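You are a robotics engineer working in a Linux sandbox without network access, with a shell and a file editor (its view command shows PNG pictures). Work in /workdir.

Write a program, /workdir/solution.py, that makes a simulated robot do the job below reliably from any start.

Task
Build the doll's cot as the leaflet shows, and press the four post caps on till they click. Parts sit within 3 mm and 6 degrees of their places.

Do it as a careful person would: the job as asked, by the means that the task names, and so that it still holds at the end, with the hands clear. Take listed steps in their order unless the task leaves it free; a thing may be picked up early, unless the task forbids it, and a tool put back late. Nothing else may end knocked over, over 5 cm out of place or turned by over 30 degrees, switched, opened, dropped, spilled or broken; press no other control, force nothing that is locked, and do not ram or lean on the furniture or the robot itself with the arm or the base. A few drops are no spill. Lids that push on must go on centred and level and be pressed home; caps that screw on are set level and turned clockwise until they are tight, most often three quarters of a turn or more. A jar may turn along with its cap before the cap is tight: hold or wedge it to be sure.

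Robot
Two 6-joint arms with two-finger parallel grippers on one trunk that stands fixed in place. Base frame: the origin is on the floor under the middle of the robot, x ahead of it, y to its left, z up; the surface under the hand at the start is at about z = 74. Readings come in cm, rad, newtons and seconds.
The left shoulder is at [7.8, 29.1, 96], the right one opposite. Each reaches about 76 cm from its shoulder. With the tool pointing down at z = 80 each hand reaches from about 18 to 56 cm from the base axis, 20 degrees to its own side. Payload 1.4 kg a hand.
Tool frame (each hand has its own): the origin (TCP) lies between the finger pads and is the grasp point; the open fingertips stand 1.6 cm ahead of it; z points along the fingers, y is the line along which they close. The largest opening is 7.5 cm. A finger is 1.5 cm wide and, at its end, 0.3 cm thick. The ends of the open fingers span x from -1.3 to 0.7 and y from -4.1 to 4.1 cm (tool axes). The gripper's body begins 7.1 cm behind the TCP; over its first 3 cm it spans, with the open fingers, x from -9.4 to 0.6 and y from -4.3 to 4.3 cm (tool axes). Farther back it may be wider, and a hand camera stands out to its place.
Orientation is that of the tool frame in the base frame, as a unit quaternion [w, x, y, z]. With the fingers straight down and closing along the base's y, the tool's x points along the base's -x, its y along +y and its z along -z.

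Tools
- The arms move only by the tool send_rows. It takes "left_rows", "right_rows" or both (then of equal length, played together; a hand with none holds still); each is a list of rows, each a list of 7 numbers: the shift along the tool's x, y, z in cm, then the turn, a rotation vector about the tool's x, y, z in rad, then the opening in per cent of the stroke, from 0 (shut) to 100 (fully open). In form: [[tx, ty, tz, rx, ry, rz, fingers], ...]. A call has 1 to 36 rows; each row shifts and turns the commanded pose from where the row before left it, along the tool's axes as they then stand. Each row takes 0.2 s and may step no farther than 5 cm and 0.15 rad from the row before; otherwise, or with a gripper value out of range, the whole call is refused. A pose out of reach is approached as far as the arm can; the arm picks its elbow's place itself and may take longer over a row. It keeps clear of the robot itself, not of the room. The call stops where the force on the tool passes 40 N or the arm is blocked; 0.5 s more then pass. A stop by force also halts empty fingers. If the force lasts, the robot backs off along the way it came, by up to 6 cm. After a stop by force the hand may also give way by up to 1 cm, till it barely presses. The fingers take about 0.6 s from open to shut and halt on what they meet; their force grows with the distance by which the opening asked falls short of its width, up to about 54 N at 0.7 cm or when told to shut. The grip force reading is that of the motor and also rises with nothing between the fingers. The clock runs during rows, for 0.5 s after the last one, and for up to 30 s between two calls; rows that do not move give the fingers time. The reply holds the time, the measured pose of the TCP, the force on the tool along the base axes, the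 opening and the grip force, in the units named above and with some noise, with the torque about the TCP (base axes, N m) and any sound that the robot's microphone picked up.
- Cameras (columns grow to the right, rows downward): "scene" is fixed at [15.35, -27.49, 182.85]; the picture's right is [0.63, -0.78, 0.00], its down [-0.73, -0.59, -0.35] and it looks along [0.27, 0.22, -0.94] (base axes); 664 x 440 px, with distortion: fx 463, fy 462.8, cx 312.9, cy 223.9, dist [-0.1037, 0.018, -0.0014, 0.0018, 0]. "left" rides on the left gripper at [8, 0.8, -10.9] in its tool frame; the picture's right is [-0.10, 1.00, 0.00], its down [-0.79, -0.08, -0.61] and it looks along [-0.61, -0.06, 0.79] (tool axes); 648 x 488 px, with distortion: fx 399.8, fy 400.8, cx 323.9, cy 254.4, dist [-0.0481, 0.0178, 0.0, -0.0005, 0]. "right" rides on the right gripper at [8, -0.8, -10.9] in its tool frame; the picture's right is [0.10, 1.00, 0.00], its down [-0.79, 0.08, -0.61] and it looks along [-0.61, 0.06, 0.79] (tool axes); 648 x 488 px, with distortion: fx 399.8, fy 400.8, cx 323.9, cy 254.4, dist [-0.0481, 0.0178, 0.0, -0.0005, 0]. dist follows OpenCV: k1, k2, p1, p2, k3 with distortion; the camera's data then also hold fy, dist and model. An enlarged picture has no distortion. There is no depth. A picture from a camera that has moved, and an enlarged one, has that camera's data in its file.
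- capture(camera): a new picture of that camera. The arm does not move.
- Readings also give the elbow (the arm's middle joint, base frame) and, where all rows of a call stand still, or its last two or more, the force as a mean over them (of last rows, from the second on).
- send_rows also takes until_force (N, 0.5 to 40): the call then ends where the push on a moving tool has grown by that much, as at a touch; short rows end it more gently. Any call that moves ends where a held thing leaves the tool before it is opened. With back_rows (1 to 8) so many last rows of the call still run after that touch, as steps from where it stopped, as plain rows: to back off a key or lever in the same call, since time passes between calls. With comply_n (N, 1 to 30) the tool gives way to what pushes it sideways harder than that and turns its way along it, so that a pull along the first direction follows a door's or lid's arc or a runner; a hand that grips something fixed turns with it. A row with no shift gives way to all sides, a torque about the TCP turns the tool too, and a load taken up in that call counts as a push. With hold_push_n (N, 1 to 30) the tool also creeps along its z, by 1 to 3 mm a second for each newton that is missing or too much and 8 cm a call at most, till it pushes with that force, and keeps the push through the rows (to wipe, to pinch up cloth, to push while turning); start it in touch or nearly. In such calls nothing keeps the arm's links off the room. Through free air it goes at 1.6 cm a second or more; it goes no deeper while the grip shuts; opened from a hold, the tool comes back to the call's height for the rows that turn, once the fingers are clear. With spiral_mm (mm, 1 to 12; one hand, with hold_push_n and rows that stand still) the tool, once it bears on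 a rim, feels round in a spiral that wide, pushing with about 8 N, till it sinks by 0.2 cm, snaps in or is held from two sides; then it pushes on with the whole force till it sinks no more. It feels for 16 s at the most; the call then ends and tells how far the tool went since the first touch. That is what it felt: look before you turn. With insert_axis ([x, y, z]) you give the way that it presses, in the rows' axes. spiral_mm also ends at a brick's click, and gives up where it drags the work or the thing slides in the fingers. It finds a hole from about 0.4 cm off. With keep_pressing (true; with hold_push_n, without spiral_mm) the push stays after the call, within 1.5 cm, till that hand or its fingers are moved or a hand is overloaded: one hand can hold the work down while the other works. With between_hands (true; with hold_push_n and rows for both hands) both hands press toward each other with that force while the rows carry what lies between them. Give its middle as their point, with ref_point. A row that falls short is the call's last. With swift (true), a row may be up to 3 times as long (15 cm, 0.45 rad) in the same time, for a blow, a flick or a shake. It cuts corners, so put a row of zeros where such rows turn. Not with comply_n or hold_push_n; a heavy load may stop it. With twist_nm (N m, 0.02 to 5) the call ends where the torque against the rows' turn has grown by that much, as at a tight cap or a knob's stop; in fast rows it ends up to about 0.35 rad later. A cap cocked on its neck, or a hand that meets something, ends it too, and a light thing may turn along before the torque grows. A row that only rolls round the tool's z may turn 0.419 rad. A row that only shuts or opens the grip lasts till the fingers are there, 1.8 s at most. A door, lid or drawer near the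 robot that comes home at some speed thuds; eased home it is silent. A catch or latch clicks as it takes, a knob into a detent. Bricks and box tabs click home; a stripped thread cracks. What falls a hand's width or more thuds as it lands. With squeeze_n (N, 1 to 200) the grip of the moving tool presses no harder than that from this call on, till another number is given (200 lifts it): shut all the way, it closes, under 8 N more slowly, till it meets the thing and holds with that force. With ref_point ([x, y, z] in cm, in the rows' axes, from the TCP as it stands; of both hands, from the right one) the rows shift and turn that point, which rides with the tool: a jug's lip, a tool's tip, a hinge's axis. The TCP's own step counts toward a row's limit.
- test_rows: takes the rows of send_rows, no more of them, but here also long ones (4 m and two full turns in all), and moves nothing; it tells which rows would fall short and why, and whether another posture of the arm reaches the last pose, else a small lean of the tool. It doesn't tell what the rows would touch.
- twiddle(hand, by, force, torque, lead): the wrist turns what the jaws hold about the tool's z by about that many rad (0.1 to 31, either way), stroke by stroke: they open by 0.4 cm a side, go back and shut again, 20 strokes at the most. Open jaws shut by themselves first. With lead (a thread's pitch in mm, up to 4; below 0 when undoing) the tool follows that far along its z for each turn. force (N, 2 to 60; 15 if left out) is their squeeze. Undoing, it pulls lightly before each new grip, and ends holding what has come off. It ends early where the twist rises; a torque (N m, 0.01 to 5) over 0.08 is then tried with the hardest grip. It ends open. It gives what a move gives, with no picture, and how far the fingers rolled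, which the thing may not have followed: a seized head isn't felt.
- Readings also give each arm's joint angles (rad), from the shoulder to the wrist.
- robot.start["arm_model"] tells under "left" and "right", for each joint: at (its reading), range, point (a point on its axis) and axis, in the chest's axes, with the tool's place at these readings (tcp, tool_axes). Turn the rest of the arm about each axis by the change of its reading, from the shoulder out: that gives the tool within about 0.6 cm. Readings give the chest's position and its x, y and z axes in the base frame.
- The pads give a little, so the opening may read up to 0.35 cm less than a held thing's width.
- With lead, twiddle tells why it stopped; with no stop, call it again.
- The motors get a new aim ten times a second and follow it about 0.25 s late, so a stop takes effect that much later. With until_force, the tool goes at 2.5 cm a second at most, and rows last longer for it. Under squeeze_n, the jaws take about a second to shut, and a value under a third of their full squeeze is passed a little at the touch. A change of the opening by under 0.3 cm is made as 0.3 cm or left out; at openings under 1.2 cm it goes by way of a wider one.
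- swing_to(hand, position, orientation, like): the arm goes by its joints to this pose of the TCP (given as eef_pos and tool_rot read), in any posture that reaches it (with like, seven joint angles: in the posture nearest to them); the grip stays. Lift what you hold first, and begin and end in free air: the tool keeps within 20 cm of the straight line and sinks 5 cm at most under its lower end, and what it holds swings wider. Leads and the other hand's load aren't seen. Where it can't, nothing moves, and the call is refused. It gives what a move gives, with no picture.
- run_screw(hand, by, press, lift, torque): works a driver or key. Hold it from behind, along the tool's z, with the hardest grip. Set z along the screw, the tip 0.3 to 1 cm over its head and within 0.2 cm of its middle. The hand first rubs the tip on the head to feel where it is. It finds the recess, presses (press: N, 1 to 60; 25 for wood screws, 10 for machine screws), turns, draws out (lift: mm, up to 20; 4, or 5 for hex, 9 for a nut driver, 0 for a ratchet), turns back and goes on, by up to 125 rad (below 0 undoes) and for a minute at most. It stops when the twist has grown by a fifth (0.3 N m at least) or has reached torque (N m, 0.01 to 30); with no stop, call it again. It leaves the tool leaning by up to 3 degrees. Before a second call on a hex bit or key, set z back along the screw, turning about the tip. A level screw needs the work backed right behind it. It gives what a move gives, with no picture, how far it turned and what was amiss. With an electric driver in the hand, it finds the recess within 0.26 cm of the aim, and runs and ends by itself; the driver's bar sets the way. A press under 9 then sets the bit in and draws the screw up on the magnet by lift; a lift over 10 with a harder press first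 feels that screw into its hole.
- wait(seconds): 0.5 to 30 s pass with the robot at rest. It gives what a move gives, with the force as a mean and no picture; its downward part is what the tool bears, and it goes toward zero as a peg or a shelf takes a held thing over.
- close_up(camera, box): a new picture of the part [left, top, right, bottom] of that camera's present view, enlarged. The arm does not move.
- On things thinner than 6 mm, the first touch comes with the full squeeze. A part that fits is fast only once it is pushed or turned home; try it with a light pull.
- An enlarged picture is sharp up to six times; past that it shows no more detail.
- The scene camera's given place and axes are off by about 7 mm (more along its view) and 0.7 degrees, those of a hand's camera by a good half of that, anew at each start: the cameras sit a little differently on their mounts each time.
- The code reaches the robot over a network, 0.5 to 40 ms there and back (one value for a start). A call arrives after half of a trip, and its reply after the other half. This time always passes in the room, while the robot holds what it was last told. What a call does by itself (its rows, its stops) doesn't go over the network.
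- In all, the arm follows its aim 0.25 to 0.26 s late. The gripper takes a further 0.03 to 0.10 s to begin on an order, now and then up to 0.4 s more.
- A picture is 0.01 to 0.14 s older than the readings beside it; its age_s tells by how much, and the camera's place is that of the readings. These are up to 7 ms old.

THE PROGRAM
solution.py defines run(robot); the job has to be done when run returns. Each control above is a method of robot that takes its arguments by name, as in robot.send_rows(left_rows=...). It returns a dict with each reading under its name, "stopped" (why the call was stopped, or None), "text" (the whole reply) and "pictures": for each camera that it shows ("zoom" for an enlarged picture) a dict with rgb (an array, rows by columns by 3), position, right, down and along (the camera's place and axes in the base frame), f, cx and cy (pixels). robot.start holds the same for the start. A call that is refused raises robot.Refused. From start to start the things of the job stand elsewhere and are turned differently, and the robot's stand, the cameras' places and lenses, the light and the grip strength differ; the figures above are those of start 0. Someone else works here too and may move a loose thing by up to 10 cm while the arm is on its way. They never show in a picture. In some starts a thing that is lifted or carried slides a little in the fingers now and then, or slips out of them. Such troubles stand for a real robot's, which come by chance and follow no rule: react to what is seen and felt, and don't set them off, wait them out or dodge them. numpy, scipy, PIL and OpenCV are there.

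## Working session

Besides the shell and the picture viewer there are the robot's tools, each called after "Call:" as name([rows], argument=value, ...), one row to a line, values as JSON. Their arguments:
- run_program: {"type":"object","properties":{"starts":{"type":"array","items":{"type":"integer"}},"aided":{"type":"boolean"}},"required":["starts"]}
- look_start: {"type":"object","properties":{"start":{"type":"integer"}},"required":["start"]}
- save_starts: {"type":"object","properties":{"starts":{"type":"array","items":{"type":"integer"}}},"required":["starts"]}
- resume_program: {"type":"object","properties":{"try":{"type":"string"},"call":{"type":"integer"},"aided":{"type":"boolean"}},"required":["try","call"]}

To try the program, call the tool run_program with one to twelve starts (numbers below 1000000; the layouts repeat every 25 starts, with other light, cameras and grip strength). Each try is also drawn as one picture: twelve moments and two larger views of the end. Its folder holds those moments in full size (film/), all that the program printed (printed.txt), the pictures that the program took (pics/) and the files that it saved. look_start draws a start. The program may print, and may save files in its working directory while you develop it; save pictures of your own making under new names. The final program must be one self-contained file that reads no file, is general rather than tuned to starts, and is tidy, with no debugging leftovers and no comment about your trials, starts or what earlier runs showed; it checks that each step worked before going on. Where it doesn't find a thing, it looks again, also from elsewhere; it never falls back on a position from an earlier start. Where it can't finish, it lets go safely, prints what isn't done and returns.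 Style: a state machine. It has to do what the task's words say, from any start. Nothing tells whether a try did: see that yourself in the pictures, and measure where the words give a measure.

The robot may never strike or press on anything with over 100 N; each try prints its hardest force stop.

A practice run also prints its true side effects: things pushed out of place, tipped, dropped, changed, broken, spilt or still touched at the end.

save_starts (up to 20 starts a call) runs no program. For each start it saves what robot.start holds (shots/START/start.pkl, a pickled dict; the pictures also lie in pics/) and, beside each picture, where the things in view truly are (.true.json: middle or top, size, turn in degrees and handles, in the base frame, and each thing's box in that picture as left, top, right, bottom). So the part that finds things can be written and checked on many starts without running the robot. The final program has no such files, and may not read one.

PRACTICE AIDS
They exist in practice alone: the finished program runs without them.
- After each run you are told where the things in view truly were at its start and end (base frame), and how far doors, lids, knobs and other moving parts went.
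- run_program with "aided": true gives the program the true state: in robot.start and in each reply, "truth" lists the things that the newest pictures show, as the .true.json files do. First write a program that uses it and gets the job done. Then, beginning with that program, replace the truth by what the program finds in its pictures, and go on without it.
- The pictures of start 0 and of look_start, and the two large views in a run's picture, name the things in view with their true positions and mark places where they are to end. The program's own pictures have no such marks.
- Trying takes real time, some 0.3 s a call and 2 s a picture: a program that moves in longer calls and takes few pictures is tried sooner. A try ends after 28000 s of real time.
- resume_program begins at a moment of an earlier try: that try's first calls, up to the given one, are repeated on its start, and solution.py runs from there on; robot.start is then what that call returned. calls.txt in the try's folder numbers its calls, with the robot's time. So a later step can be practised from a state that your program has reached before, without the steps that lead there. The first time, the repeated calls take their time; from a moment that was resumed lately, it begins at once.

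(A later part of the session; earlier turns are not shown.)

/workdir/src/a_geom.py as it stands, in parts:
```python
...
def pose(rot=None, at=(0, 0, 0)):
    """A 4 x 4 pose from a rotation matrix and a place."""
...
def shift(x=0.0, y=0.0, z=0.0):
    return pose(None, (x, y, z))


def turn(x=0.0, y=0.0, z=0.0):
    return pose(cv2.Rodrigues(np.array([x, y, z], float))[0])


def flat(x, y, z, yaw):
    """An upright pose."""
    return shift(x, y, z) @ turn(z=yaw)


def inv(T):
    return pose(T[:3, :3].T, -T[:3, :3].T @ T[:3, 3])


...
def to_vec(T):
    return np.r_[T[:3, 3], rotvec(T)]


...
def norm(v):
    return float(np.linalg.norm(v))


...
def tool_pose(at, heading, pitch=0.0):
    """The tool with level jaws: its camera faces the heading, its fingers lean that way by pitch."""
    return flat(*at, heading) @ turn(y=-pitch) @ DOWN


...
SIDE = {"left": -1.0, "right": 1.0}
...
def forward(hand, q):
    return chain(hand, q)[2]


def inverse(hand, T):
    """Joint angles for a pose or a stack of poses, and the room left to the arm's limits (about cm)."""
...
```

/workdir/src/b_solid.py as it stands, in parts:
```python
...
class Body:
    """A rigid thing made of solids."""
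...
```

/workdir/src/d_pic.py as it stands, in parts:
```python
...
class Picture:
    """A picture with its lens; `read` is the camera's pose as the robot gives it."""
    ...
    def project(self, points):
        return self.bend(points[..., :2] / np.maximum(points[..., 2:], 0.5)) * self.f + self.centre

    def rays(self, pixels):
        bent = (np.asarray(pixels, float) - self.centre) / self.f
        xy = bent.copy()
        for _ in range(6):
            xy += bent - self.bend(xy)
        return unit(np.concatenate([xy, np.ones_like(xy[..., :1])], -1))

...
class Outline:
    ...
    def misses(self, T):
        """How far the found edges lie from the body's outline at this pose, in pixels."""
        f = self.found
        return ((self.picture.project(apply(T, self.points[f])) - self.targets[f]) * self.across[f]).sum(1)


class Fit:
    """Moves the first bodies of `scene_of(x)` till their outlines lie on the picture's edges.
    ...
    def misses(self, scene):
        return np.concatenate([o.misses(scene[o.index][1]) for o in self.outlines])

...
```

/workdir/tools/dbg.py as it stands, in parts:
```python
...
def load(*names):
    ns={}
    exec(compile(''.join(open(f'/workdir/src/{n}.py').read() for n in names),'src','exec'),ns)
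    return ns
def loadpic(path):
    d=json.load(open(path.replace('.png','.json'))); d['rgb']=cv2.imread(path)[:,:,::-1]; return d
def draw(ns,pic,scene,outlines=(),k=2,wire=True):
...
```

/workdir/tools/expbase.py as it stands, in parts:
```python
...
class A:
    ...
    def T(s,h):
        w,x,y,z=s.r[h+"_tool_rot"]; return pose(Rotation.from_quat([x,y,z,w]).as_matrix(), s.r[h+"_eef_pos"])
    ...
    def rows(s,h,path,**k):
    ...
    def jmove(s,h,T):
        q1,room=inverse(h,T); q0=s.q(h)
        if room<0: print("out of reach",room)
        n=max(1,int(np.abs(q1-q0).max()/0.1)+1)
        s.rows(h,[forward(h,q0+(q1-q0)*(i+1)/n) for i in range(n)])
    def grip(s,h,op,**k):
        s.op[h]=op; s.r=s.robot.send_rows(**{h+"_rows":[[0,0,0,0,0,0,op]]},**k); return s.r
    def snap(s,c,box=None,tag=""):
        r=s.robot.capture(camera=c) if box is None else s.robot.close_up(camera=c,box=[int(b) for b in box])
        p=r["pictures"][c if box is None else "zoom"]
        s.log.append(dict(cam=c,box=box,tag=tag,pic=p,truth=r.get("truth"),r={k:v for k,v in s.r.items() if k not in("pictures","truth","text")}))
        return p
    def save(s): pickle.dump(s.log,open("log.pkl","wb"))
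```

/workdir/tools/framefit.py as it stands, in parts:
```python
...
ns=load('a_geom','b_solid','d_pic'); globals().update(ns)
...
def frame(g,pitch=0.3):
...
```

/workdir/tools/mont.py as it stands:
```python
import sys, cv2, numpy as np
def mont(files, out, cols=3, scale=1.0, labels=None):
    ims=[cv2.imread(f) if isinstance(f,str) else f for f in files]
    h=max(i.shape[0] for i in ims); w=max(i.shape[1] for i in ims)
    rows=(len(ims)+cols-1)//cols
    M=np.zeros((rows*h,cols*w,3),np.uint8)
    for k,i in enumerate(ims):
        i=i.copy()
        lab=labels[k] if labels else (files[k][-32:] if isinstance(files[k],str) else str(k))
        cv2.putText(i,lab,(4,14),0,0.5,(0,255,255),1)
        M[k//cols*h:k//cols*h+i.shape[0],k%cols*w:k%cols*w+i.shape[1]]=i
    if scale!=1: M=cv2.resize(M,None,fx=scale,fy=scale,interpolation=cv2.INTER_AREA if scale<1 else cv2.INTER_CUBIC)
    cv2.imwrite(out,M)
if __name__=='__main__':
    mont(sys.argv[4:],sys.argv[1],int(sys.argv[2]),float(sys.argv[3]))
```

View /workdir/view/a.png

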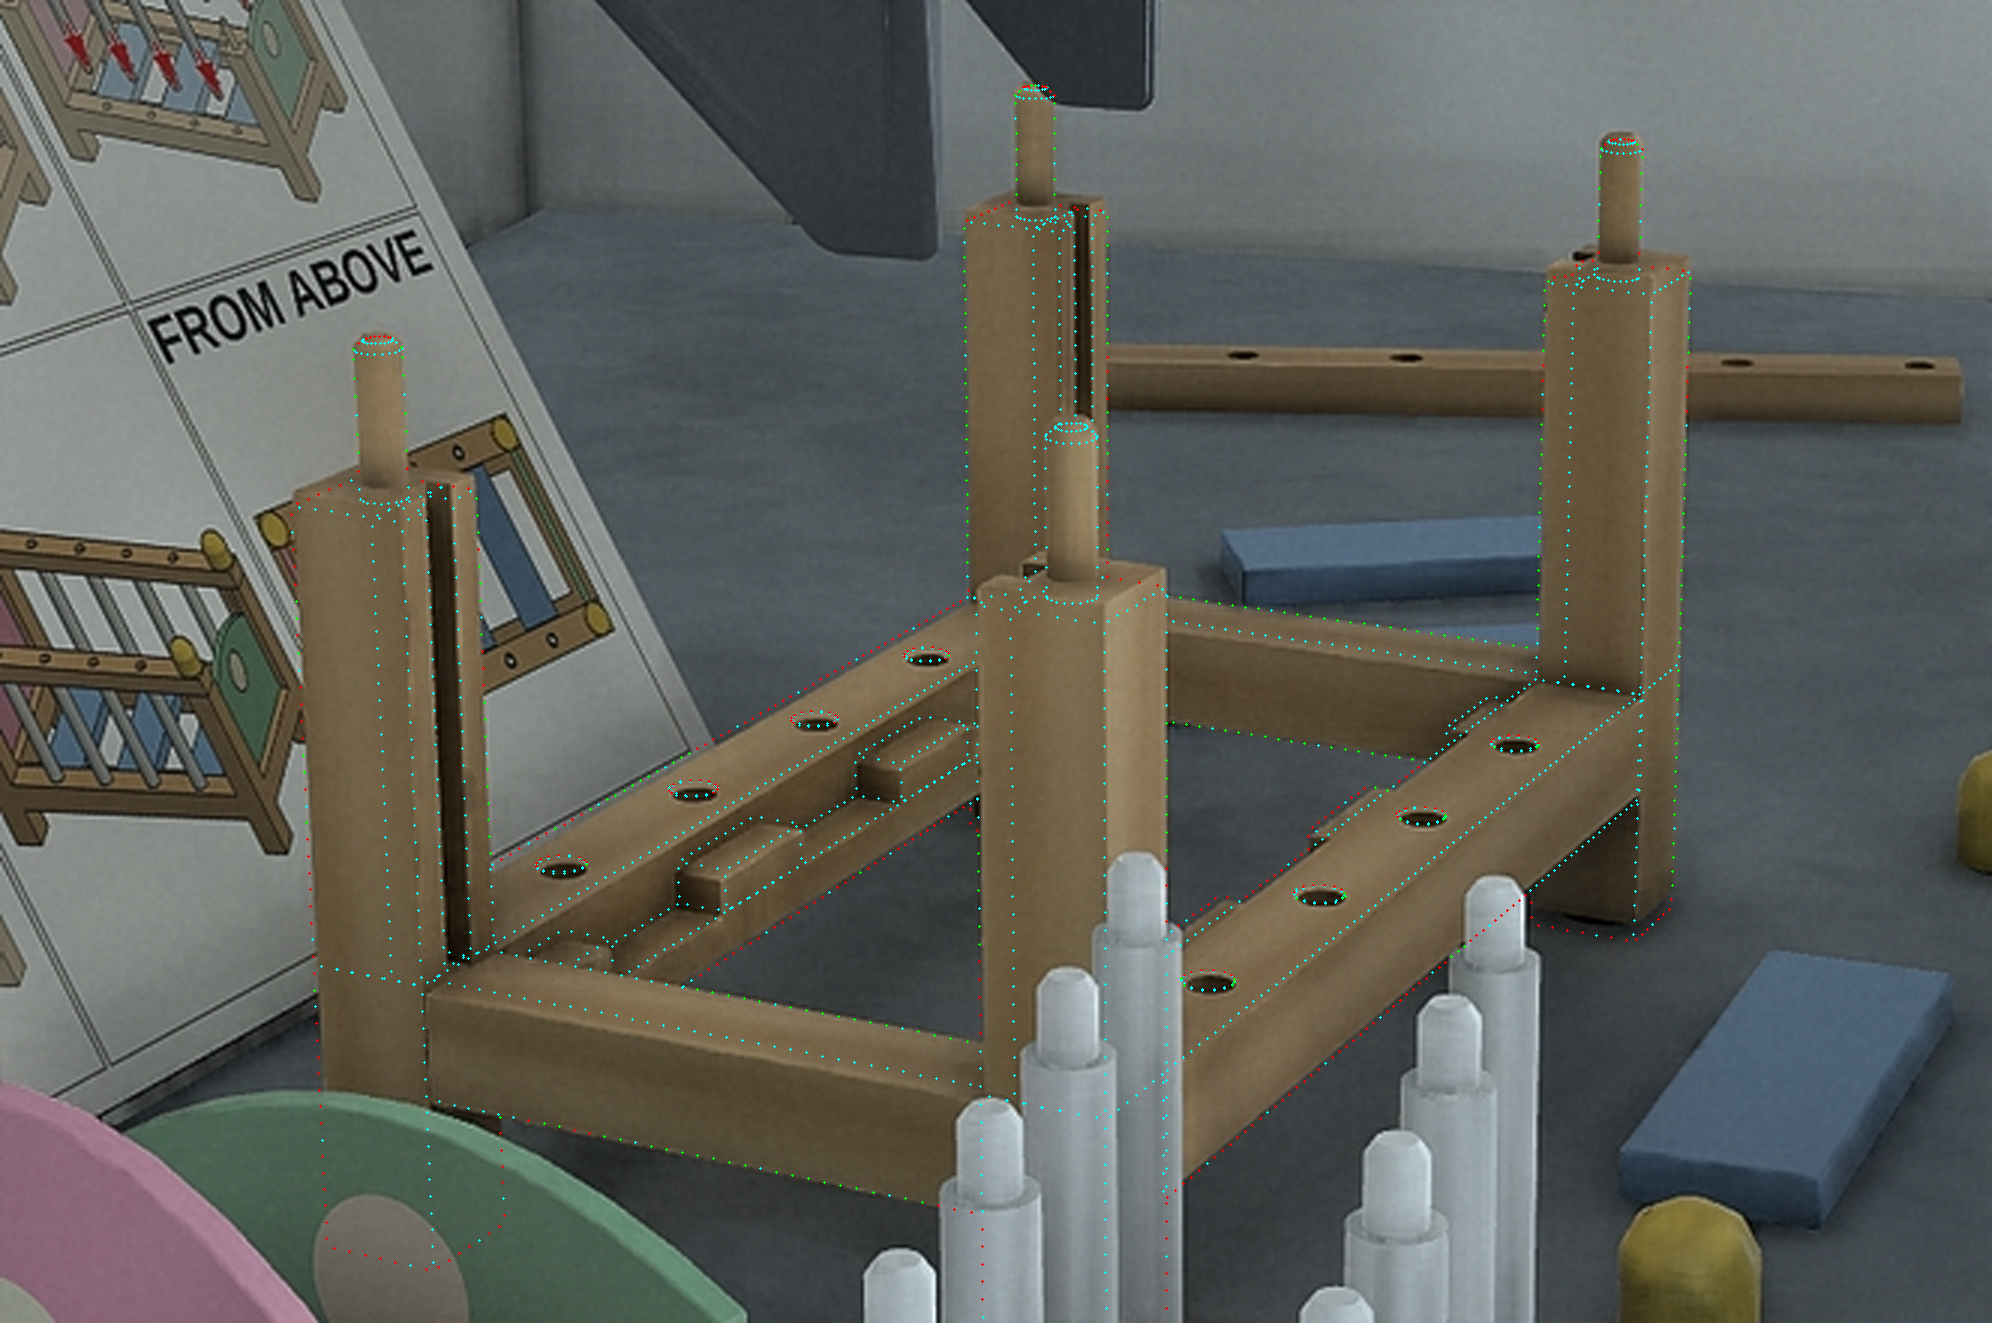

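```bash
cd /workdir; cat >> src/d_pic.py <<'E'


def slide(picture, scene, reach=60, rolls=(-0.08, -0.04, 0.0, 0.04, 0.08), scales=(1.0,)):
    """The motion before the camera that best lays the first body's outline on its colour, and its score."""
    outline = Outline(picture, scene, 0)
    coloured = np.flatnonzero(outline.materials != HOLE)
    if len(coloured) < 10:
        return np.eye(4), 0.0
    coloured = coloured[np.linspace(0, len(coloured) - 1, min(len(coloured), 250)).astype(int)]
    mask = cv2.resize(picture.mask(outline.materials[coloured[0]]), None, fx=0.5, fy=0.5, interpolation=cv2.INTER_AREA)
    pad = reach // 2 + 120
    mask = np.pad(cv2.GaussianBlur(mask, (0, 0), 0.8), pad, mode="edge").astype(np.float32)
    pixels, across = outline.pixels[coloured], outline.across[coloured]
    middle, r, best = pixels.mean(0), reach // 2, (-np.inf,)
    for roll, scale in itertools.product(rolls, scales):
        R = turn(z=roll)[:2, :2]
        moved = middle + scale * (pixels - middle) @ R.T
        inner, outer = (np.rint((moved + d * across @ R.T) / 2).astype(int) + pad for d in (-3, 3))
        score = sum(mask[i[1] - r:i[1] + r + 1, i[0] - r:i[0] + r + 1] - mask[o[1] - r:o[1] + r + 1, o[0] - r:o[0] + r + 1]
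                    for i, o in zip(inner, outer)) / len(pixels)
        v, u = np.unravel_index(score.argmax(), score.shape)
        if score[v, u] > best[0]:
            best = (float(score[v, u]), roll, scale, middle + 2 * np.array([u - r, v - r]))
    score, roll, scale, moved = best
    was, now = picture.rays(middle), picture.rays(moved)
    distance = np.linalg.norm(apply(scene[0][1], outline.points[coloured]), axis=1).mean()
    return shift(*(now * distance * (1 / scale - 1))) @ turn(*(now * roll)) @ turn(*np.cross(was, now)), score
E
cat > tools/paramfit.py <<'E'
from dbg import *
def paramfit(ns,build,G,free,views,iters=4,reach=3,others=None,prior=0.3,posesig=[3,3,3,.2,.2,.2]):
    """views: list of dict(pic,T); build(G)->Body. Joint fit of the shape and of each view's pose."""
    Outline,apply,from_vec=ns['Outline'],ns['apply'],ns['from_vec']
    G=dict(G); G0=dict(G)
    for it in range(iters):
        B=build(G); sid=np.concatenate([np.full(len(s.samples),i) for i,s in enumerate(B.solids)])
        bb=lambda B:(np.array([s.corners.min(0) for s in B.solids]),np.array([s.corners.max(0) for s in B.solids]))
        lo,hi=bb(B); P=B.samples[:,:3]; fr=(P-lo[sid])/(hi-lo)[sid]
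        D=[]
        for k in free:
            g=dict(G); g[k]+=0.01; l2,h2=bb(build(g)); D.append((l2[sid]+fr*(h2-l2)[sid]-P)/0.01)
        D=np.array(D); idx={tuple(np.round(p,5)):i for i,p in enumerate(P)}
        H=np.eye(len(free))/prior**2; g=np.array([G[k]-G0[k] for k in free])/prior**2; st=[]; allm=[]
        for v in views:
            ex=v.get('others',[])
            f=ns['Fit'](v['pic'],lambda x:[(B,v['T']@from_vec(x))]+ex,posesig,(reach,)); v['T']=f.scene[0][1]; v['fit']=f
            o=f.outlines[0]; T=v['T']; m=o.misses(T); allm.append(m)
            ii=[idx[tuple(np.round(p,5))] for p in o.points[o.found]]
            Jp=np.array([o.misses(T@from_vec(1e-4*e))-m for e in np.eye(6)]).T/1e-4
            pts=o.points[o.found]; pr=lambda X:(v['pic'].project(apply(T,X))*o.across[o.found]).sum(1)
            Jg=np.array([(pr(pts+1e-3*d[ii])-pr(pts))/1e-3 for d in D]).T
            w=1/(1+(m/max(0.6,reach/3))**2)**2
            A=Jp.T@(Jp*w[:,None])+np.diag(np.array(posesig,float)**-2); C=Jp.T@(Jg*w[:,None])
            H+=Jg.T@(Jg*w[:,None])-C.T@np.linalg.solve(A,C); g+=Jg.T@(w*m)-C.T@np.linalg.solve(A,Jp.T@(w*m))
        dx=-np.linalg.solve(H,g)
        for k,d in zip(free,dx): G[k]+=d
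        print(it,'med',np.median(abs(np.concatenate(allm))).round(3),'share',np.mean([v['fit'].share for v in views]).round(3))
    sd=np.sqrt(np.diag(np.linalg.inv(H)))
    print(', '.join(f"{k}={G[k]:.3f}({s:.3f})" for k,s in zip(free,sd)))
    return G
E
cat > /tmp/t.py <<'E'
import sys; sys.path.insert(0,'/workdir/tools')
from framefit import *
from paramfit import paramfit
G.update(ph=13.5,rt=5.0,rb=2.9,et=5.0,eb=2.9,lt=3.7,bt=4.4,lb=2.9,hr=0.43)
B=frame(G); views=[]
for run,F in [('007_start0',flat(44.6,-11.2,74,np.radians(-93))),('007_start25',flat(44.6,-11.2,74,np.radians(-93))),('007_start19',flat(41.3,-18.4,74,0))]:
    log=pickle.load(open(f'runs/{run}/log.pkl','rb'))
    for e in log:
        if e['box'] is None:
            pic=Picture(e['pic']); grey=pic.grey; T=inv(pic.read)@F
            M,sc=slide(pic,[(B,T)]); T=M@T
            f=Fit(pic,lambda x:[(B,T@from_vec(x))],[1,1,1,.05,.05,.05],(12,8,5,3)); T=f.scene[0][1]
            print(run,round(sc,2),f.count,round(f.share,2),to_vec(inv(pic.read)@F@inv(T))*[1,1,1,57.3,57.3,57.3])
        else: pic=Picture(e['pic'],grey)
        if f.share>0.25 and len(Outline(pic,[(B,T)],0).points)>150: views.append(dict(pic=pic,T=T))
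pic=Picture(loadpic('runs/004_start8/pics/007_zoom.png')); views.append(dict(pic=pic,T=inv(pic.read)@flat(42.8,-10.8,74,np.radians(82))@from_vec([-0.266,0.313,0.262,0.008,0.005,-0.012])))
free=[k for k in G if k not in('px','pinh','n0','n1','n2','lt','bt')]
G=paramfit(ns,frame,G,free,views,3,6); G=paramfit(ns,frame,G,free,views,3,3)
pickle.dump((G,[(v['pic'],v['T']) for v in views]),open('/tmp/ff.pkl','wb')) if 0 else None
json.dump(G,open('/tmp/G.json','w'))
ims=[draw(ns,v['pic'],v['fit'].scene,v['fit'].outlines,k=2) for v in [views[1],views[5],views[8],views[-1]]]
mont(ims,'view/a.png',2,0.75)
E
time python3 /tmp/t.py
```

```text
007_start0 0.75 655 0.85 [-0.012  0.304 -0.127  0.987 -0.106 -2.226]
007_start0 0.59 431 0.71 [-0.364  0.116 -0.535  1.524  0.844 -0.944]
007_start0 0.71 384 0.79 [ 0.201 -0.231 -0.266 -0.968 -0.029 -2.272]
007_start0 0.55 769 0.73 [-0.264  0.261 -0.29   1.452  0.168 -1.358]
007_start0 0.66 792 0.75 [-0.252 -0.024 -0.075  0.104 -0.458 -2.528]
007_start0 0.65 223 0.82 [-0.05   0.183 -0.135  1.041  0.221 -2.421]
007_start0 0.61 800 0.67 [-0.192  0.469 -0.177  0.847 -0.238 -2.25 ]
007_start0 0.76 151 0.87 [-0.126  0.272 -0.108  1.04   0.258 -2.121]
007_start25 0.71 644 0.83 [-0.454  0.532  0.405  1.245  0.054 -1.591]
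007_start25 0.62 415 0.63 [-0.587  0.016 -0.045  1.323  0.775 -0.768]
007_start25 0.62 395 0.73 [-0.05  -0.042  0.242 -0.654  0.234 -2.099]
007_start25 0.53 765 0.65 [-0.571  0.512  0.27   1.696  0.431 -1.038]
007_start25 0.59 795 0.7 [-0.602  0.229  0.469  0.306 -0.23  -2.194]
007_start25 0.65 203 0.78 [-0.377  0.422  0.398  1.282  0.436 -2.094]
007_start25 0.53 792 0.62 [-0.553  0.761  0.325  1.102  0.137 -1.864]
007_start25 0.76 152 0.83 [-0.652  0.872  0.641  1.772  0.496 -2.036]
007_start19 0.63 549 0.77 [ 0.773 -0.039 -0.355 -0.207 -2.112  0.495]
007_start19 0.44 657 0.66 [ 0.343  0.233 -0.456  1.086 -1.651  1.273]
007_start19 0.66 627 0.85 [ 0.53  -0.237 -0.243 -0.932 -1.548  0.752]
007_start19 0.63 536 0.81 [ 0.692 -0.239 -0.47  -0.329 -2.301  0.671]
007_start19 0.62 351 0.86 [ 0.399  0.332 -0.583  1.567 -1.39   1.391]
007_start19 0.57 355 0.77 [-0.341 -0.744 -0.36  -2.127  0.277  1.826]
007_start19 0.59 748 0.77 [ 0.436  0.171 -0.516  0.73  -2.007  1.179]
007_start19 0.51 758 0.73 [ 0.349 -0.209 -0.262 -0.735 -1.827  0.732]
007_start19 0.46 326 0.72 [ 0.936 -0.564 -0.528 -1.119 -2.335  0.219]
007_start19 0.65 645 0.74 [ 0.446  0.087 -0.368  0.05  -2.097  0.322]
007_start19 0.63 244 0.66 [ 0.542  0.815 -0.05   1.494 -2.142  1.122]
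0 med 0.393 share 0.712
1 med 0.147 share 0.898
2 med 0.131 share 0.902
py=6.401(0.173), pwx=1.088(0.001), pwo=1.085(0.173), pwi=1.075(0.173), ph=13.433(0.004), pinr=0.395(0.002), rt=4.926(0.004), rb=2.915(0.006), ro=7.509(0.002), ri=5.291(0.005), et=4.892(0.007), eb=2.948(0.008), eo=13.000(0.004), ei=10.801(0.004), h1=2.301(0.002), h2=6.899(0.002), hy=6.404(0.002), hr=0.396(0.001), lw=4.306(0.002), lb=2.943(0.006), gw=0.366(0.006), gd=5.813(0.012), pinx=11.897(0.003), piny=6.398(0.003)
0 med 0.125 share 0.899
1 med 0.121 share 0.898
2 med 0.119 share 0.896
py=6.399(0.173), pwx=1.087(0.001), pwo=1.088(0.173), pwi=1.077(0.173), ph=13.445(0.005), pinr=0.397(0.002), rt=4.946(0.005), rb=2.934(0.007), ro=7.509(0.002), ri=5.295(0.005), et=4.913(0.008), eb=2.970(0.008), eo=13.001(0.004), ei=10.803(0.004), h1=2.301(0.002), h2=6.901(0.002), hy=6.404(0.002), hr=0.396(0.001), lw=4.300(0.002), lb=2.975(0.007), gw=0.370(0.006), gd=5.818(0.014), pinx=11.898(0.003), piny=6.400(0.003)
real	0m25.931s
user	0m25.357s
sys	0m0.428s
```

View /workdir/view/a.png

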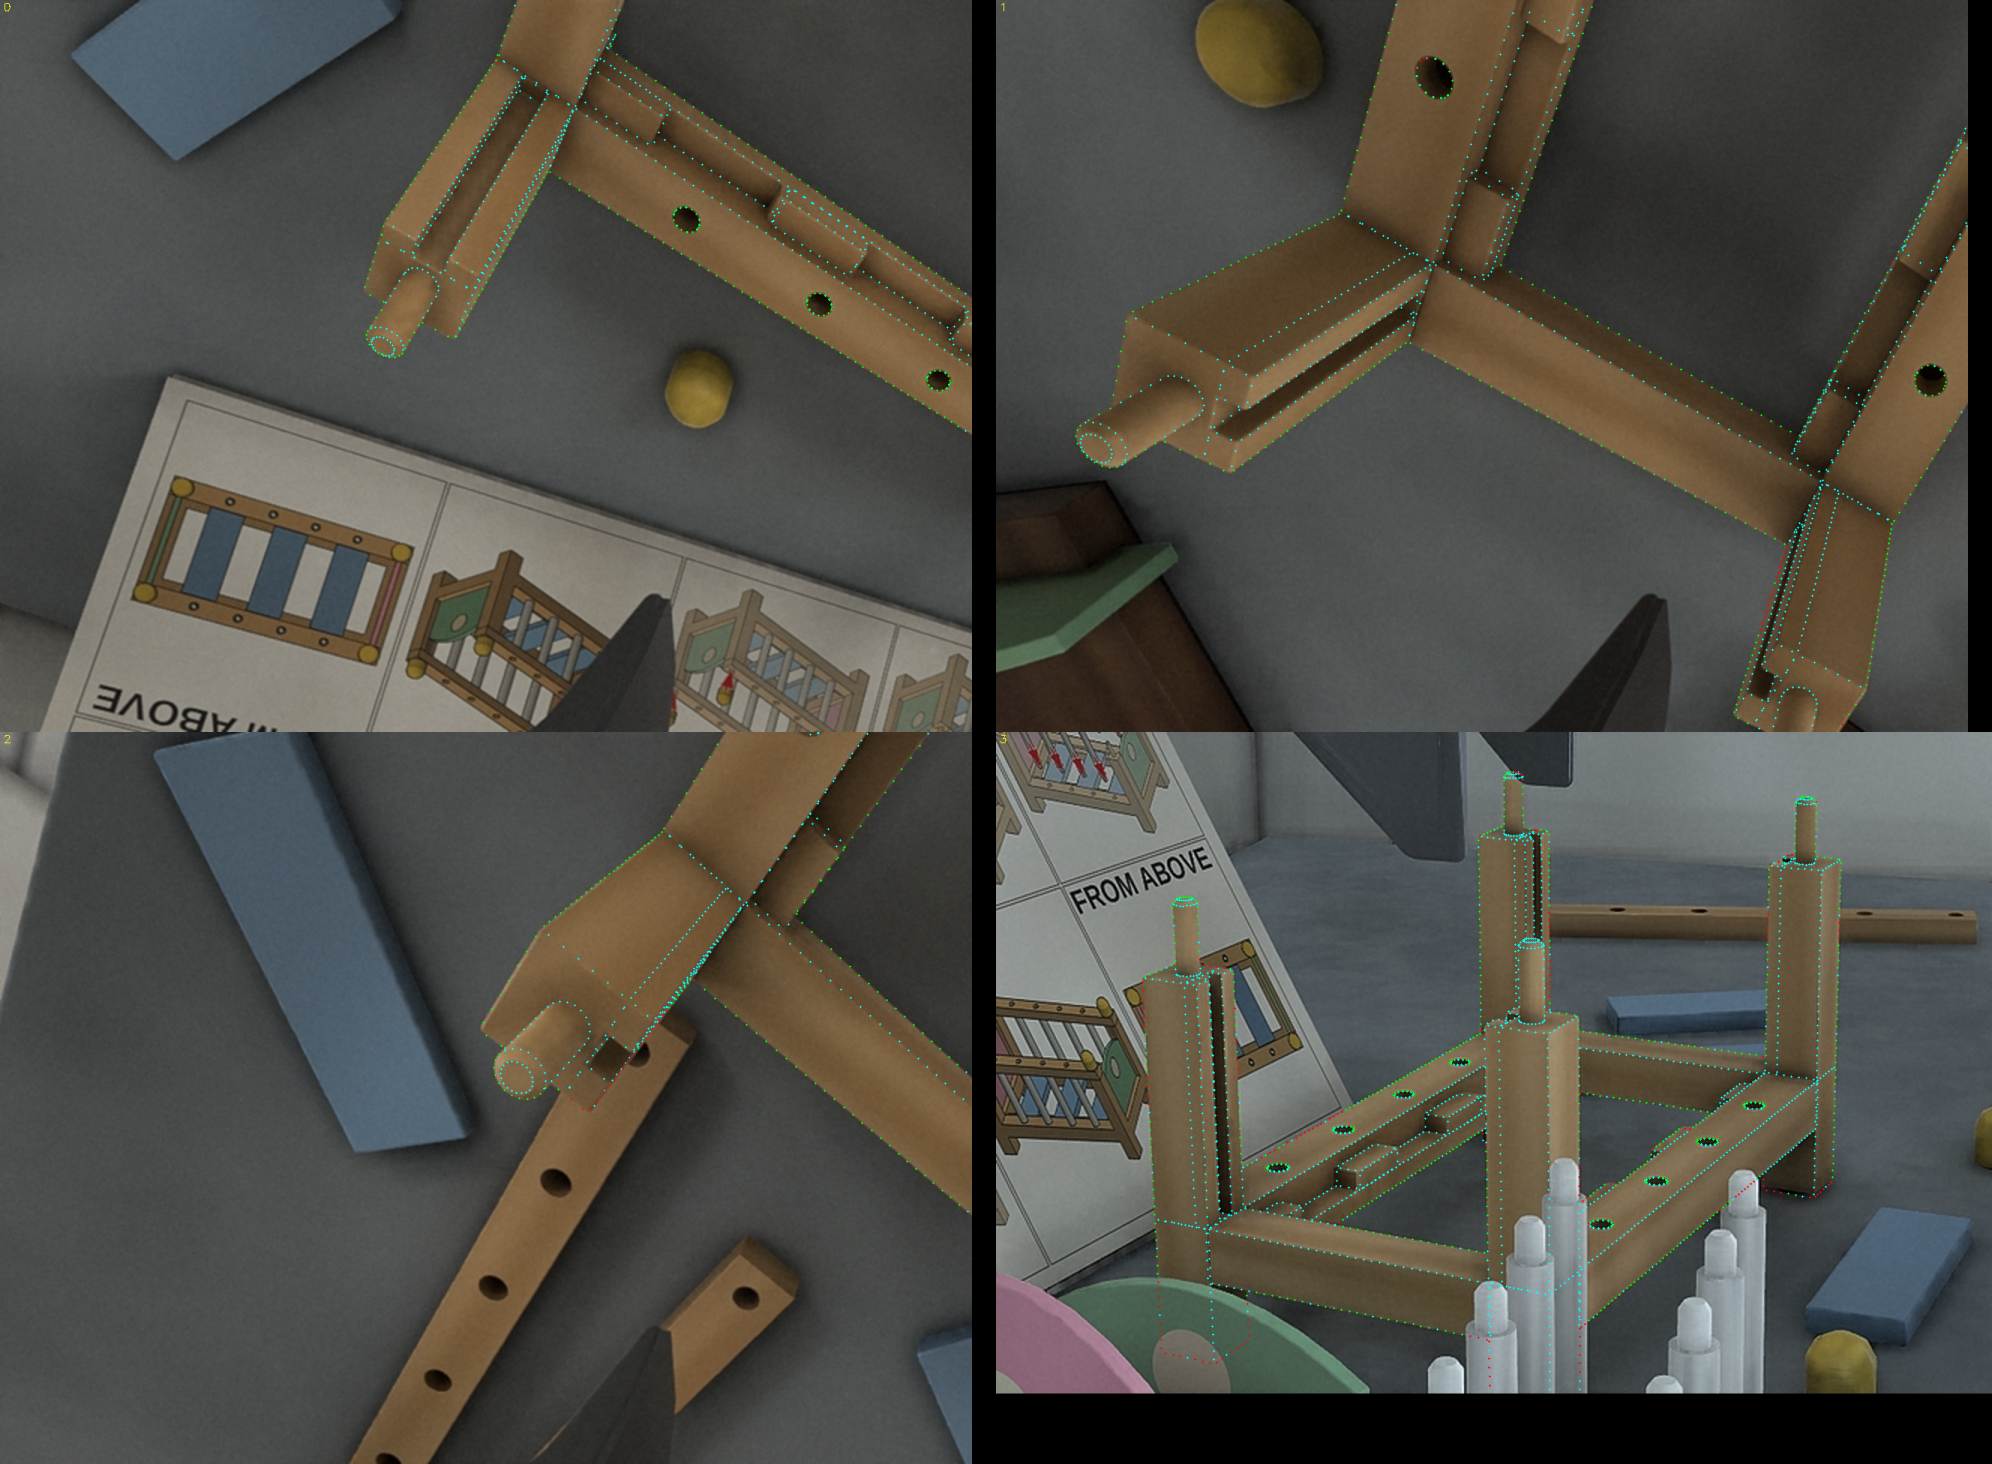

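```bash
cd /workdir; cat > /tmp/exp.py <<'E'
def run(robot):
    a=A(robot); rng=np.random.default_rng(1)
    tr=robot.start["truth"]
    F=[t for t in tr if t["name"]=="cot frame"][0]
    c=np.array(F["centre"])
    park={"left":tool_pose((14,55,100),1.2,0.2),"right":tool_pose((14,-55,100),-1.2,0.2)}
    for h in SIDE: a.jmove(h,park[h])
    a.snap("scene")
    for h in SIDE:
        for op in (100,50,20,0):
            a.grip(h,op); a.snap(h,tag="fingers")
            if op in (0,100): a.snap(h,[162,122,486,366],tag="fingers")
        k=0
        while k<26:
            P=c+np.array([rng.uniform(-25,3),rng.uniform(-22,22),0]);P[2]=rng.uniform(94.5,108)
            T=tool_pose(P,rng.uniform(-3.14,3.14),rng.uniform(-0.2,0.7))
            q,room=inverse(h,T)
            if room<1 or P[0]<20: continue
            cam=T@shift(8,0,-10.9)@turn(y=-0.658); d=apply(inv(cam),c-[0,0,2])
            if d[2]<15 or d[2]>50 or abs(d[1]/d[2])>0.4 or not 0.05<d[0]/d[2]<0.45 or cam[2,3]<96: continue
            a.jmove(h,T); a.snap(h,tag="frame"); k+=1
            if k%5==0:
                for s in (1,-1):
                    T2=a.T(h); q=a.q(h)
                    a.jmove(h,forward(h,q+s*0.06*np.array([1,-1,-1,-1,1,1]))); a.jmove(h,forward(h,q)); a.snap(h,tag="frame")
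        if h=="left":
            for name,z,back in (("cot spindle",93,6),("headboard",95,8)):
                t=[t for t in tr if t["name"]==name][0]
                for hd in (-0.9,0.0,0.9):
                    P=np.array(t["centre"]); P[:2]-=back*np.array([math.cos(hd),math.sin(hd)]); P[2]=z
                    T=tool_pose(P,hd,0.3)
                    if inverse(h,T)[1]<0.5: continue
                    a.jmove(h,T); a.snap(h,tag=name); a.snap(h,[162,0,486,244],tag=name)
        a.jmove(h,park[h])
    a.save()
E
cat src/a_geom.py tools/expbase.py /tmp/exp.py > solution.py
```

```text
(no output)
```

Call:
run_program(starts=[6,8,16,24], aided=true)

```text
start 6: the program ran to its end; ended at 221 s after 208 calls; force stops 0; side effects: none; picture: runs/008_start6/film.png
truly, at the start (base frame, cm): cot frame middle [42.1, -14.1, 82.0], turned 91.0 degrees; bed slat middle [44.9, -39.0, 74.5], turned -160.0 degrees; bed slat middle [59.3, -48.8, 74.5], turned -53.0 degrees; bed slat middle [43.6, -59.9, 74.5], turned -106.0 degrees; headboard middle [44.0, 11.2, 80.2], turned -102.0 degrees; footboard middle [42.4, 3.7, 78.7], turned -102.0 degrees; cot spindle middle [26.0, 20.0, 80.6], turned 174.0 degrees; cot spindle middle [25.5, 15.5, 80.6], turned 174.0 degrees; cot spindle middle [25.1, 11.1, 80.6], turned 174.0 degrees; cot spindle middle [24.6, 6.6, 80.6], turned 174.0 degrees; cot spindle middle [30.9, 19.5, 80.6], turned 174.0 degrees; cot spindle middle [30.5, 15.0, 80.6], turned 174.0 degrees; cot spindle middle [30.0, 10.6, 80.6], turned 174.0 degrees; cot spindle middle [29.6, 6.1, 80.6], turned 174.0 degrees; top rail middle [27.3, -42.2, 74.7], turned -95.0 degrees; top rail middle [32.2, -49.4, 74.7], turned -90.0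 degrees
truly, at the end (base frame, cm): cot frame middle [42.1, -14.1, 82.0], turned 91.0 degrees; bed slat middle [43.6, -59.9, 74.5], turned -106.0 degrees; headboard middle [44.0, 11.2, 80.2], turned -102.0 degrees; footboard middle [42.4, 3.7, 78.7], turned -102.0 degrees; cot spindle middle [26.0, 20.0, 80.6], turned 174.0 degrees; cot spindle middle [25.5, 15.5, 80.6], turned 174.0 degrees; cot spindle middle [30.9, 19.5, 80.6], turned 174.0 degrees; cot spindle middle [30.5, 15.0, 80.6], turned 174.0 degrees; cot spindle middle [30.0, 10.6, 80.6], turned 174.0 degrees; top rail middle [27.3, -42.2, 74.7], turned -95.0 degrees; top rail middle [32.2, -49.4, 74.7], turned -90.0 degrees; post cap middle [23.8, -20.3, 75.2], turned 178.0 degrees; post cap middle [24.8, -9.0, 75.2], turned 32.0 degrees; kit box lid flap middle [33.5, 53.7, 74.1], turned to 0.0 degrees (shut 90.0, open 0.0); kit box lid middle [33.5, 66.0, 74.1], turned to 0.0 degrees (shut 90.0, open 0.0); kit box back wall middle [33.5, 78.8, 74.1], turned to -0.0 degrees (shut 90.0, open 0.0)
truly, parts that move: kit box right lid wing turns from 90 (shut) to 0 (open) degrees: 0 at the start, 0 to 0 on the way, 0 at the end; kit box lid flap turns from 90 (shut) to 0 (open) degrees: 0 at the start, 0 to 0 on the way, 0 at the end; kit box lid turns from 90 (shut) to 0 (open) degrees: 0 at the start, 0 to 0 on the way, 0 at the end; kit box back wall turns from 90 (shut) to 0 (open) degrees: -0 at the start, -0 to -0 on the way, -0 at the end

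start 8: the program ran to its end; ended at 235 s after 209 calls; force stops 0; side effects: none; picture: runs/008_start8/film.png
truly, at the start (base frame, cm): cot frame middle [42.8, -10.8, 82.0], turned 82.0 degrees; bed slat middle [29.3, -12.5, 74.5], turned 176.0 degrees; bed slat middle [43.7, -43.4, 74.5], turned 116.0 degrees; bed slat middle [42.9, -33.8, 74.5], turned 115.0 degrees; headboard middle [46.1, 21.1, 80.2], turned -103.0 degrees; footboard middle [44.3, 13.7, 78.7], turned -103.0 degrees; cot spindle middle [28.4, 22.7, 80.6], turned -174.0 degrees; cot spindle middle [28.8, 18.2, 80.6], turned -174.0 degrees; cot spindle middle [29.3, 13.8, 80.6], turned -174.0 degrees; cot spindle middle [29.8, 9.3, 80.6], turned -174.0 degrees; cot spindle middle [33.3, 23.2, 80.6], turned -174.0 degrees; cot spindle middle [33.8, 18.8, 80.6], turned -174.0 degrees; cot spindle middle [34.3, 14.3, 80.6], turned -174.0 degrees; cot spindle middle [34.7, 9.8, 80.6], turned -174.0 degrees; top rail middle [21.9, -47.6, 74.7], turned 68.0 degrees; top rail middle [46.4, -60.0, 74.7], turned 13.0 degrees
truly, at the end (base frame, cm): cot frame middle [42.8, -10.8, 82.0], turned 82.0 degrees; bed slat middle [29.3, -12.5, 74.5], turned 176.0 degrees; bed slat middle [43.7, -43.4, 74.5], turned 116.0 degrees; bed slat middle [42.9, -33.8, 74.5], turned 115.0 degrees; headboard middle [46.1, 21.1, 80.2], turned -103.0 degrees; footboard middle [44.3, 13.7, 78.7], turned -103.0 degrees; cot spindle middle [28.4, 22.7, 80.6], turned -174.0 degrees; cot spindle middle [28.8, 18.2, 80.6], turned -174.0 degrees; cot spindle middle [29.3, 13.8, 80.6], turned -174.0 degrees; cot spindle middle [29.8, 9.3, 80.6], turned -174.0 degrees; cot spindle middle [33.3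, 23.2, 80.6], turned -174.0 degrees; cot spindle middle [33.8, 18.8, 80.6], turned -174.0 degrees; cot spindle middle [34.3, 14.3, 80.6], turned -174.0 degrees; cot spindle middle [34.7, 9.8, 80.6], turned -174.0 degrees; top rail middle [21.9, -47.6, 74.7], turned 68.0 degrees; top rail middle [46.4, -60.0, 74.7], turned 13.0 degrees
truly, parts that move: kit box lid flap turns from 90 (shut) to 0 (open) degrees: 0 at the start, 0 to 0 on the way, 0 at the end

start 16: the program ran to its end; ended at 222 s after 207 calls; force stops 0; side effects: none; picture: runs/008_start16/film.png
truly, at the start (base frame, cm): cot frame middle [47.9, -11.4, 82.0], turned 180.0 degrees; bed slat middle [58.7, -42.0, 74.5], turned -137.0 degrees; bed slat middle [25.7, -31.5, 74.5], turned -4.0 degrees; bed slat middle [58.6, -54.8, 74.5], turned -90.0 degrees; headboard middle [46.6, 16.6, 80.2], turned -83.0 degrees; footboard middle [47.5, 9.0, 78.7], turned -83.0 degrees; cot spindle middle [31.0, 20.0, 80.6], turned 161.0 degrees; cot spindle middle [29.5, 15.8, 80.6], turned 161.0 degrees; cot spindle middle [28.0, 11.5, 80.6], turned 161.0 degrees; cot spindle middle [26.5, 7.3, 80.6], turned 161.0 degrees; cot spindle middle [35.7, 18.4, 80.6], turned 161.0 degrees; cot spindle middle [34.2, 14.1, 80.6], turned 161.0 degrees; cot spindle middle [32.7, 9.9, 80.6], turned 161.0 degrees; cot spindle middle [31.2, 5.6, 80.6], turned 161.0 degrees; top rail middle [31.0, -50.5, 74.7], turned -89.0 degrees; top rail middle [43.5, -52.2, 74.7], turned -70.0 degrees
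truly, at the end (base frame, cm): cot frame middle [47.9, -11.4, 82.0], turned 180.0 degrees; bed slat middle [58.7, -42.0, 74.5], turned -137.0 degrees; bed slat middle [25.7, -31.5, 74.5], turned -4.0 degrees; bed slat middle [58.6, -54.8, 74.5], turned -90.0 degrees; headboard middle [46.6, 16.6, 80.2], turned -83.0 degrees; footboard middle [47.5, 9.0, 78.7], turned -83.0 degrees; cot spindle middle [31.0, 20.0, 80.6], turned 161.0 degrees; cot spindle middle [29.5, 15.8, 80.6], turned 161.0 degrees; cot spindle middle [28.0, 11.5, 80.6], turned 161.0 degrees; cot spindle middle [26.5, 7.3, 80.6], turned 161.0 degrees; cot spindle middle [35.7, 18.4, 80.6], turned 161.0 degrees; cot spindle middle [34.2, 14.1, 80.6], turned 161.0 degrees; cot spindle middle [32.7, 9.9, 80.6], turned 161.0 degrees; cot spindle middle [31.2, 5.6, 80.6], turned 161.0 degrees; top rail middle [31.0, -50.5, 74.7], turned -89.0 degrees; top rail middle [43.5, -52.2, 74.7], turned -70.0 degrees

start 24: the program ran to its end; ended at 222 s after 205 calls; force stops 0; side effects: none; picture: runs/008_start24/film.png
truly, at the start (base frame, cm): cot frame middle [41.5, -19.5, 82.0], turned -90.0 degrees; bed slat middle [23.9, -23.7, 74.5], turned -27.0 degrees; bed slat middle [62.3, -47.8, 74.5], turned -71.0 degrees; bed slat middle [47.0, -57.1, 74.5], turned 132.0 degrees; headboard middle [52.0, 8.4, 80.2], turned -102.0 degrees; footboard middle [50.4, 1.0, 78.7], turned -102.0 degrees; cot spindle middle [26.7, 18.1, 80.6], turned -146.0 degrees; cot spindle middle [29.2, 14.4, 80.6], turned -146.0 degrees; cot spindle middle [31.8, 10.7, 80.6], turned -146.0 degrees; cot spindle middle [34.3, 7.0, 80.6], turned -146.0 degrees; cot spindle middle [30.8, 21.0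, 80.6], turned -146.0 degrees; cot spindle middle [33.3, 17.3, 80.6], turned -146.0 degrees; cot spindle middle [35.9, 13.6, 80.6], turned -146.0 degrees; cot spindle middle [38.4, 9.9, 80.6], turned -146.0 degrees; top rail middle [31.6, -47.7, 74.7], turned -90.0 degrees; top rail middle [37.4, -47.3, 74.7], turned 87.0 degrees
truly, at the end (base frame, cm): cot frame middle [41.5, -19.5, 82.0], turned -90.0 degrees; bed slat middle [23.9, -23.7, 74.5], turned -27.0 degrees; bed slat middle [62.3, -47.8, 74.5], turned -71.0 degrees; bed slat middle [47.0, -57.1, 74.5], turned 132.0 degrees; headboard middle [52.0, 8.4, 80.2], turned -102.0 degrees; footboard middle [50.4, 1.0, 78.7], turned -102.0 degrees; cot spindle middle [26.7, 18.1, 80.6], turned -146.0 degrees; cot spindle middle [29.2, 14.4, 80.6], turned -146.0 degrees; cot spindle middle [31.8, 10.7, 80.6], turned -146.0 degrees; cot spindle middle [34.3, 7.0, 80.6], turned -146.0 degrees; cot spindle middle [30.8, 21.0, 80.6], turned -146.0 degrees; cot spindle middle [33.3, 17.3, 80.6], turned -146.0 degrees; cot spindle middle [35.9, 13.6, 80.6], turned -146.0 degrees; cot spindle middle [38.4, 9.9, 80.6], turned -146.0 degrees; top rail middle [31.6, -47.7, 74.7], turned -90.0 degrees; top rail middle [37.4, -47.3, 74.7], turned 87.0 degrees
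```

```bash
cd /workdir; ls runs
```

```text
002_start1
004_start8
006_start8
007_start0
007_start19
007_start25
007_start7
008_start16
008_start24
008_start6
008_start8
```

```bash
cd /workdir; cat > /tmp/t.py <<'E'
import sys; sys.path.insert(0,'/workdir/tools')
from framefit import *
G.update(ph=13.5,rt=5.0,rb=3.0,et=5.0,eb=3.0,lt=3.7,bt=4.4,lb=3.0,hr=0.4,eo=13,ei=10.8,gw=0.37,gd=5.83,pinh=16.03)
B=frame(G); out={}
for run in ['008_start6','008_start8','008_start16','008_start24']:
    log=pickle.load(open(f'runs/{run}/log.pkl','rb')); t=log[0]['truth'][0]; assert t['name']=='cot frame'
    F=flat(*t['centre'][:2],74,np.radians(t['yaw'])); rows=[]
    for i,e in enumerate(log):
        if e['tag']=='frame':
            pic=Picture(e['pic']); T=inv(pic.read)@F
            M,sc=slide(pic,[(B,T)]); T=M@T
            f=Fit(pic,lambda x:[(B,T@from_vec(x))],[1,1,1,.05,.05,.05],(12,8,5,3,2)); T=f.scene[0][1]
            rows.append(dict(i=i,hand=e['cam'],read=pic.read,T=T,share=f.share,n=f.hits,info=f.info,r=e['r'],sc=sc))
    out[run]=(F,rows); print(run,np.round([r['share'] for r in rows],2))
pickle.dump(out,open('/tmp/cal.pkl','wb'))
for s in [0,1,2]:
  d=pickle.load(open(f'shots/{s}/start.pkl','rb'))
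  for h in SIDE:
    m=d['arm_model'][h]; T=forward(h,np.array(m['at'])[[0,1,3,4,5,6]]); print(h,to_vec(inv(T)@Picture(d['pictures'][h]).read).round(4).tolist())
E
time python3 /tmp/t.py
```

```text
008_start6 [0.89 0.8  0.75 0.91 0.96 0.96 0.96 0.88 0.88 0.85 0.76 0.95 0.95 0.97 0.88 0.94 0.73 0.73 0.92 0.96 0.91 0.93 0.9  0.89 0.88 0.86 0.93 0.85 0.91 0.79 0.94 0.87 0.93
 0.95 0.94 0.88 0.88 0.85 0.83 0.85 0.79 0.85 0.8  0.87 0.86 0.91 0.86 0.96 0.97 0.96 0.94 0.85 0.94 0.83 0.88 0.85 0.88 0.91 0.87 0.92 0.9  0.87 0.87 0.87 0.83 0.74
 0.87 0.85 0.93 0.93 0.93 0.84]
008_start8 [0.89 0.72 0.89 0.89 0.95 0.93 0.93 0.9  0.89 0.9  0.73 0.94 0.93 0.94 0.93 0.96 0.76 0.72 0.9  0.93 0.9  0.92 0.94 0.94 0.9  0.83 0.83 0.87 0.85 0.84 0.74 0.83 0.9
 0.9  0.9  0.82 0.92 0.91 0.9  0.81 0.81 0.82 0.81 0.88 0.87 0.89 0.84 0.78 0.85 0.78 0.88 0.81 0.84 0.92 0.85 0.89 0.84 0.92 0.89 0.92 0.75 0.88 0.92 0.89 0.96 0.92
 0.95 0.88 0.84 0.85 0.83 0.8 ]
008_start16 [0.9  0.91 0.69 0.91 0.87 0.9  0.86 0.83 0.91 0.93 0.86 0.81 0.84 0.8  0.82 0.89 0.88 0.87 0.85 0.94 0.85 0.86 0.84 0.87 0.89 0.88 0.9  0.89 0.85 0.88 0.89 0.79 0.87
 0.88 0.87 0.9  0.78 0.66 0.87 0.9  0.86 0.92 0.84 0.89 0.92 0.75 0.84 0.86 0.87 0.86 0.81 0.83 0.75 0.87 0.95 0.95 0.95 0.93 0.86 0.87 0.71 0.84 0.85 0.84 0.94 0.85
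 0.9  0.84 0.86 0.86 0.87 0.78]
008_start24 [0.85 0.71 0.75 0.65 0.89 0.87 0.88 0.7  0.66 0.92 0.89 0.91 0.87 0.88 0.84 0.82 0.68 0.92 0.82 0.86 0.83 0.89 0.7  0.77 0.69 0.87 0.89 0.86 0.84 0.9  0.86 0.71 0.78
 0.83 0.79 0.81 0.92 0.93 0.89 0.91 0.93 0.92 0.94 0.76 0.74 0.85 0.92 0.86 0.9  0.87 0.84 0.87 0.83 0.79 0.93 0.92 0.93 0.75 0.79 0.88 0.89 0.8  0.82 0.79 0.82 0.84
 0.91 0.84 0.84 0.85 0.84 0.8 ]
left [7.9816, 0.7939, -11.0953, -0.4975, -0.548, 1.6003]
right [8.0457, -0.8306, -10.9194, -0.5345, -0.485, 1.4145]
left [7.9613, 0.7955, -11.1261, -0.4967, -0.5476, 1.6013]
right [8.0454, -0.8611, -10.9179, -0.5341, -0.4839, 1.415]
left [8.021, 0.786, -11.0925, -0.4965, -0.548, 1.6027]
right [7.9318, -0.8232, -10.907, -0.5335, -0.4844, 1.4164]
real	0m36.823s
user	0m35.996s
sys	0m0.772s
```

```bash
cd /workdir; cat > /tmp/t.py <<'E'
import sys; sys.path.insert(0,'/workdir/tools')
from framefit import *
out=pickle.load(open('/tmp/cal.pkl','rb'))
def TT(r,h):
    w,x,y,z=r[h+"_tool_rot"]; return pose(Rotation.from_quat([x,y,z,w]).as_matrix(), r[h+"_eef_pos"])
for h in SIDE:
    V=[]
    for s in range(25):
        d=pickle.load(open(f'shots/{s}/start.pkl','rb')); m=d['arm_model'][h]; T=forward(h,np.array(m['at'])[[0,1,3,4,5,6]]); V.append(to_vec(inv(T)@Picture(d['pictures'][h]).read))
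    print(h,np.mean(V,0).round(4).tolist(),np.std(V,0).round(4).tolist())
for run,(F,rows) in out.items():
    for h in SIDE:
        V=np.array([to_vec(inv(TT(r['r'],h))@r['read']) for r in rows if r['hand']==h])
        W=np.array([to_vec(inv(TT(r['r'],h))@forward(h,np.array(r['r'][h+'_joint angles'])[[0,1,3,4,5,6]])) for r in rows if r['hand']==h])
        print(run,h,V.mean(0).round(4).tolist(),V.std(0).round(4).tolist(),'|',W.mean(0).round(3),W.std(0).round(3))
E
python3 /tmp/t.py
```

```text
left [7.9935, 0.7824, -11.1276, -0.4964, -0.5474, 1.6022] [0.0302, 0.0276, 0.0305, 0.001, 0.0011, 0.001]
right [8.024, -0.8016, -10.9081, -0.5334, -0.4838, 1.416] [0.0776, 0.0671, 0.0133, 0.001, 0.0011, 0.0009]
008_start6 left [7.9463, 0.8211, -11.0949, -0.4947, -0.5486, 1.6023] [0.0284, 0.0185, 0.0209, 0.0011, 0.0011, 0.0009] | [-0.     0.004  0.001  0.     0.    -0.   ] [0.025 0.026 0.034 0.001 0.001 0.001]
008_start6 right [8.0515, -0.8405, -10.9211, -0.5325, -0.4841, 1.417] [0.0419, 0.0389, 0.0244, 0.0011, 0.001, 0.0009] | [-0.006  0.001  0.002  0.    -0.    -0.   ] [0.023 0.022 0.024 0.001 0.001 0.001]
008_start8 left [7.971, 0.767, -11.1414, -0.4966, -0.547, 1.6025] [0.032, 0.0224, 0.0139, 0.0009, 0.001, 0.0007] | [ 0.001 -0.002 -0.005  0.    -0.    -0.   ] [0.025 0.021 0.029 0.001 0.001 0.001]
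008_start8 right [7.9425, -0.8093, -10.8823, -0.534, -0.4841, 1.4162] [0.0324, 0.0651, 0.0214, 0.0009, 0.001, 0.0009] | [-0.005 -0.    -0.001 -0.    -0.     0.   ] [0.027 0.022 0.016 0.001 0.001 0.001]
008_start16 left [7.9216, 0.7647, -11.0386, -0.4959, -0.5468, 1.5998] [0.0307, 0.0228, 0.0164, 0.0011, 0.0011, 0.0009] | [ 0.003  0.     0.008 -0.     0.    -0.   ] [0.022 0.03  0.023 0.001 0.001 0.001]
008_start16 right [7.9436, -0.8024, -10.8868, -0.533, -0.4818, 1.4152] [0.0254, 0.0514, 0.0226, 0.001, 0.0012, 0.001] | [-0.     0.004  0.003  0.     0.     0.   ] [0.029 0.024 0.025 0.001 0.001 0.001]
008_start24 left [7.8887, 0.8303, -11.1215, -0.4961, -0.5467, 1.6008] [0.0346, 0.0207, 0.0235, 0.001, 0.001, 0.0009] | [ 0.003  0.008 -0.004  0.    -0.     0.   ] [0.026 0.026 0.029 0.001 0.001 0.001]
008_start24 right [8.0967, -0.8086, -10.9242, -0.5336, -0.4828, 1.415] [0.0399, 0.0715, 0.027, 0.0009, 0.001, 0.0008] | [ 0.004 -0.003  0.004  0.     0.     0.   ] [0.024 0.019 0.026 0.001 0.001 0.001]
```

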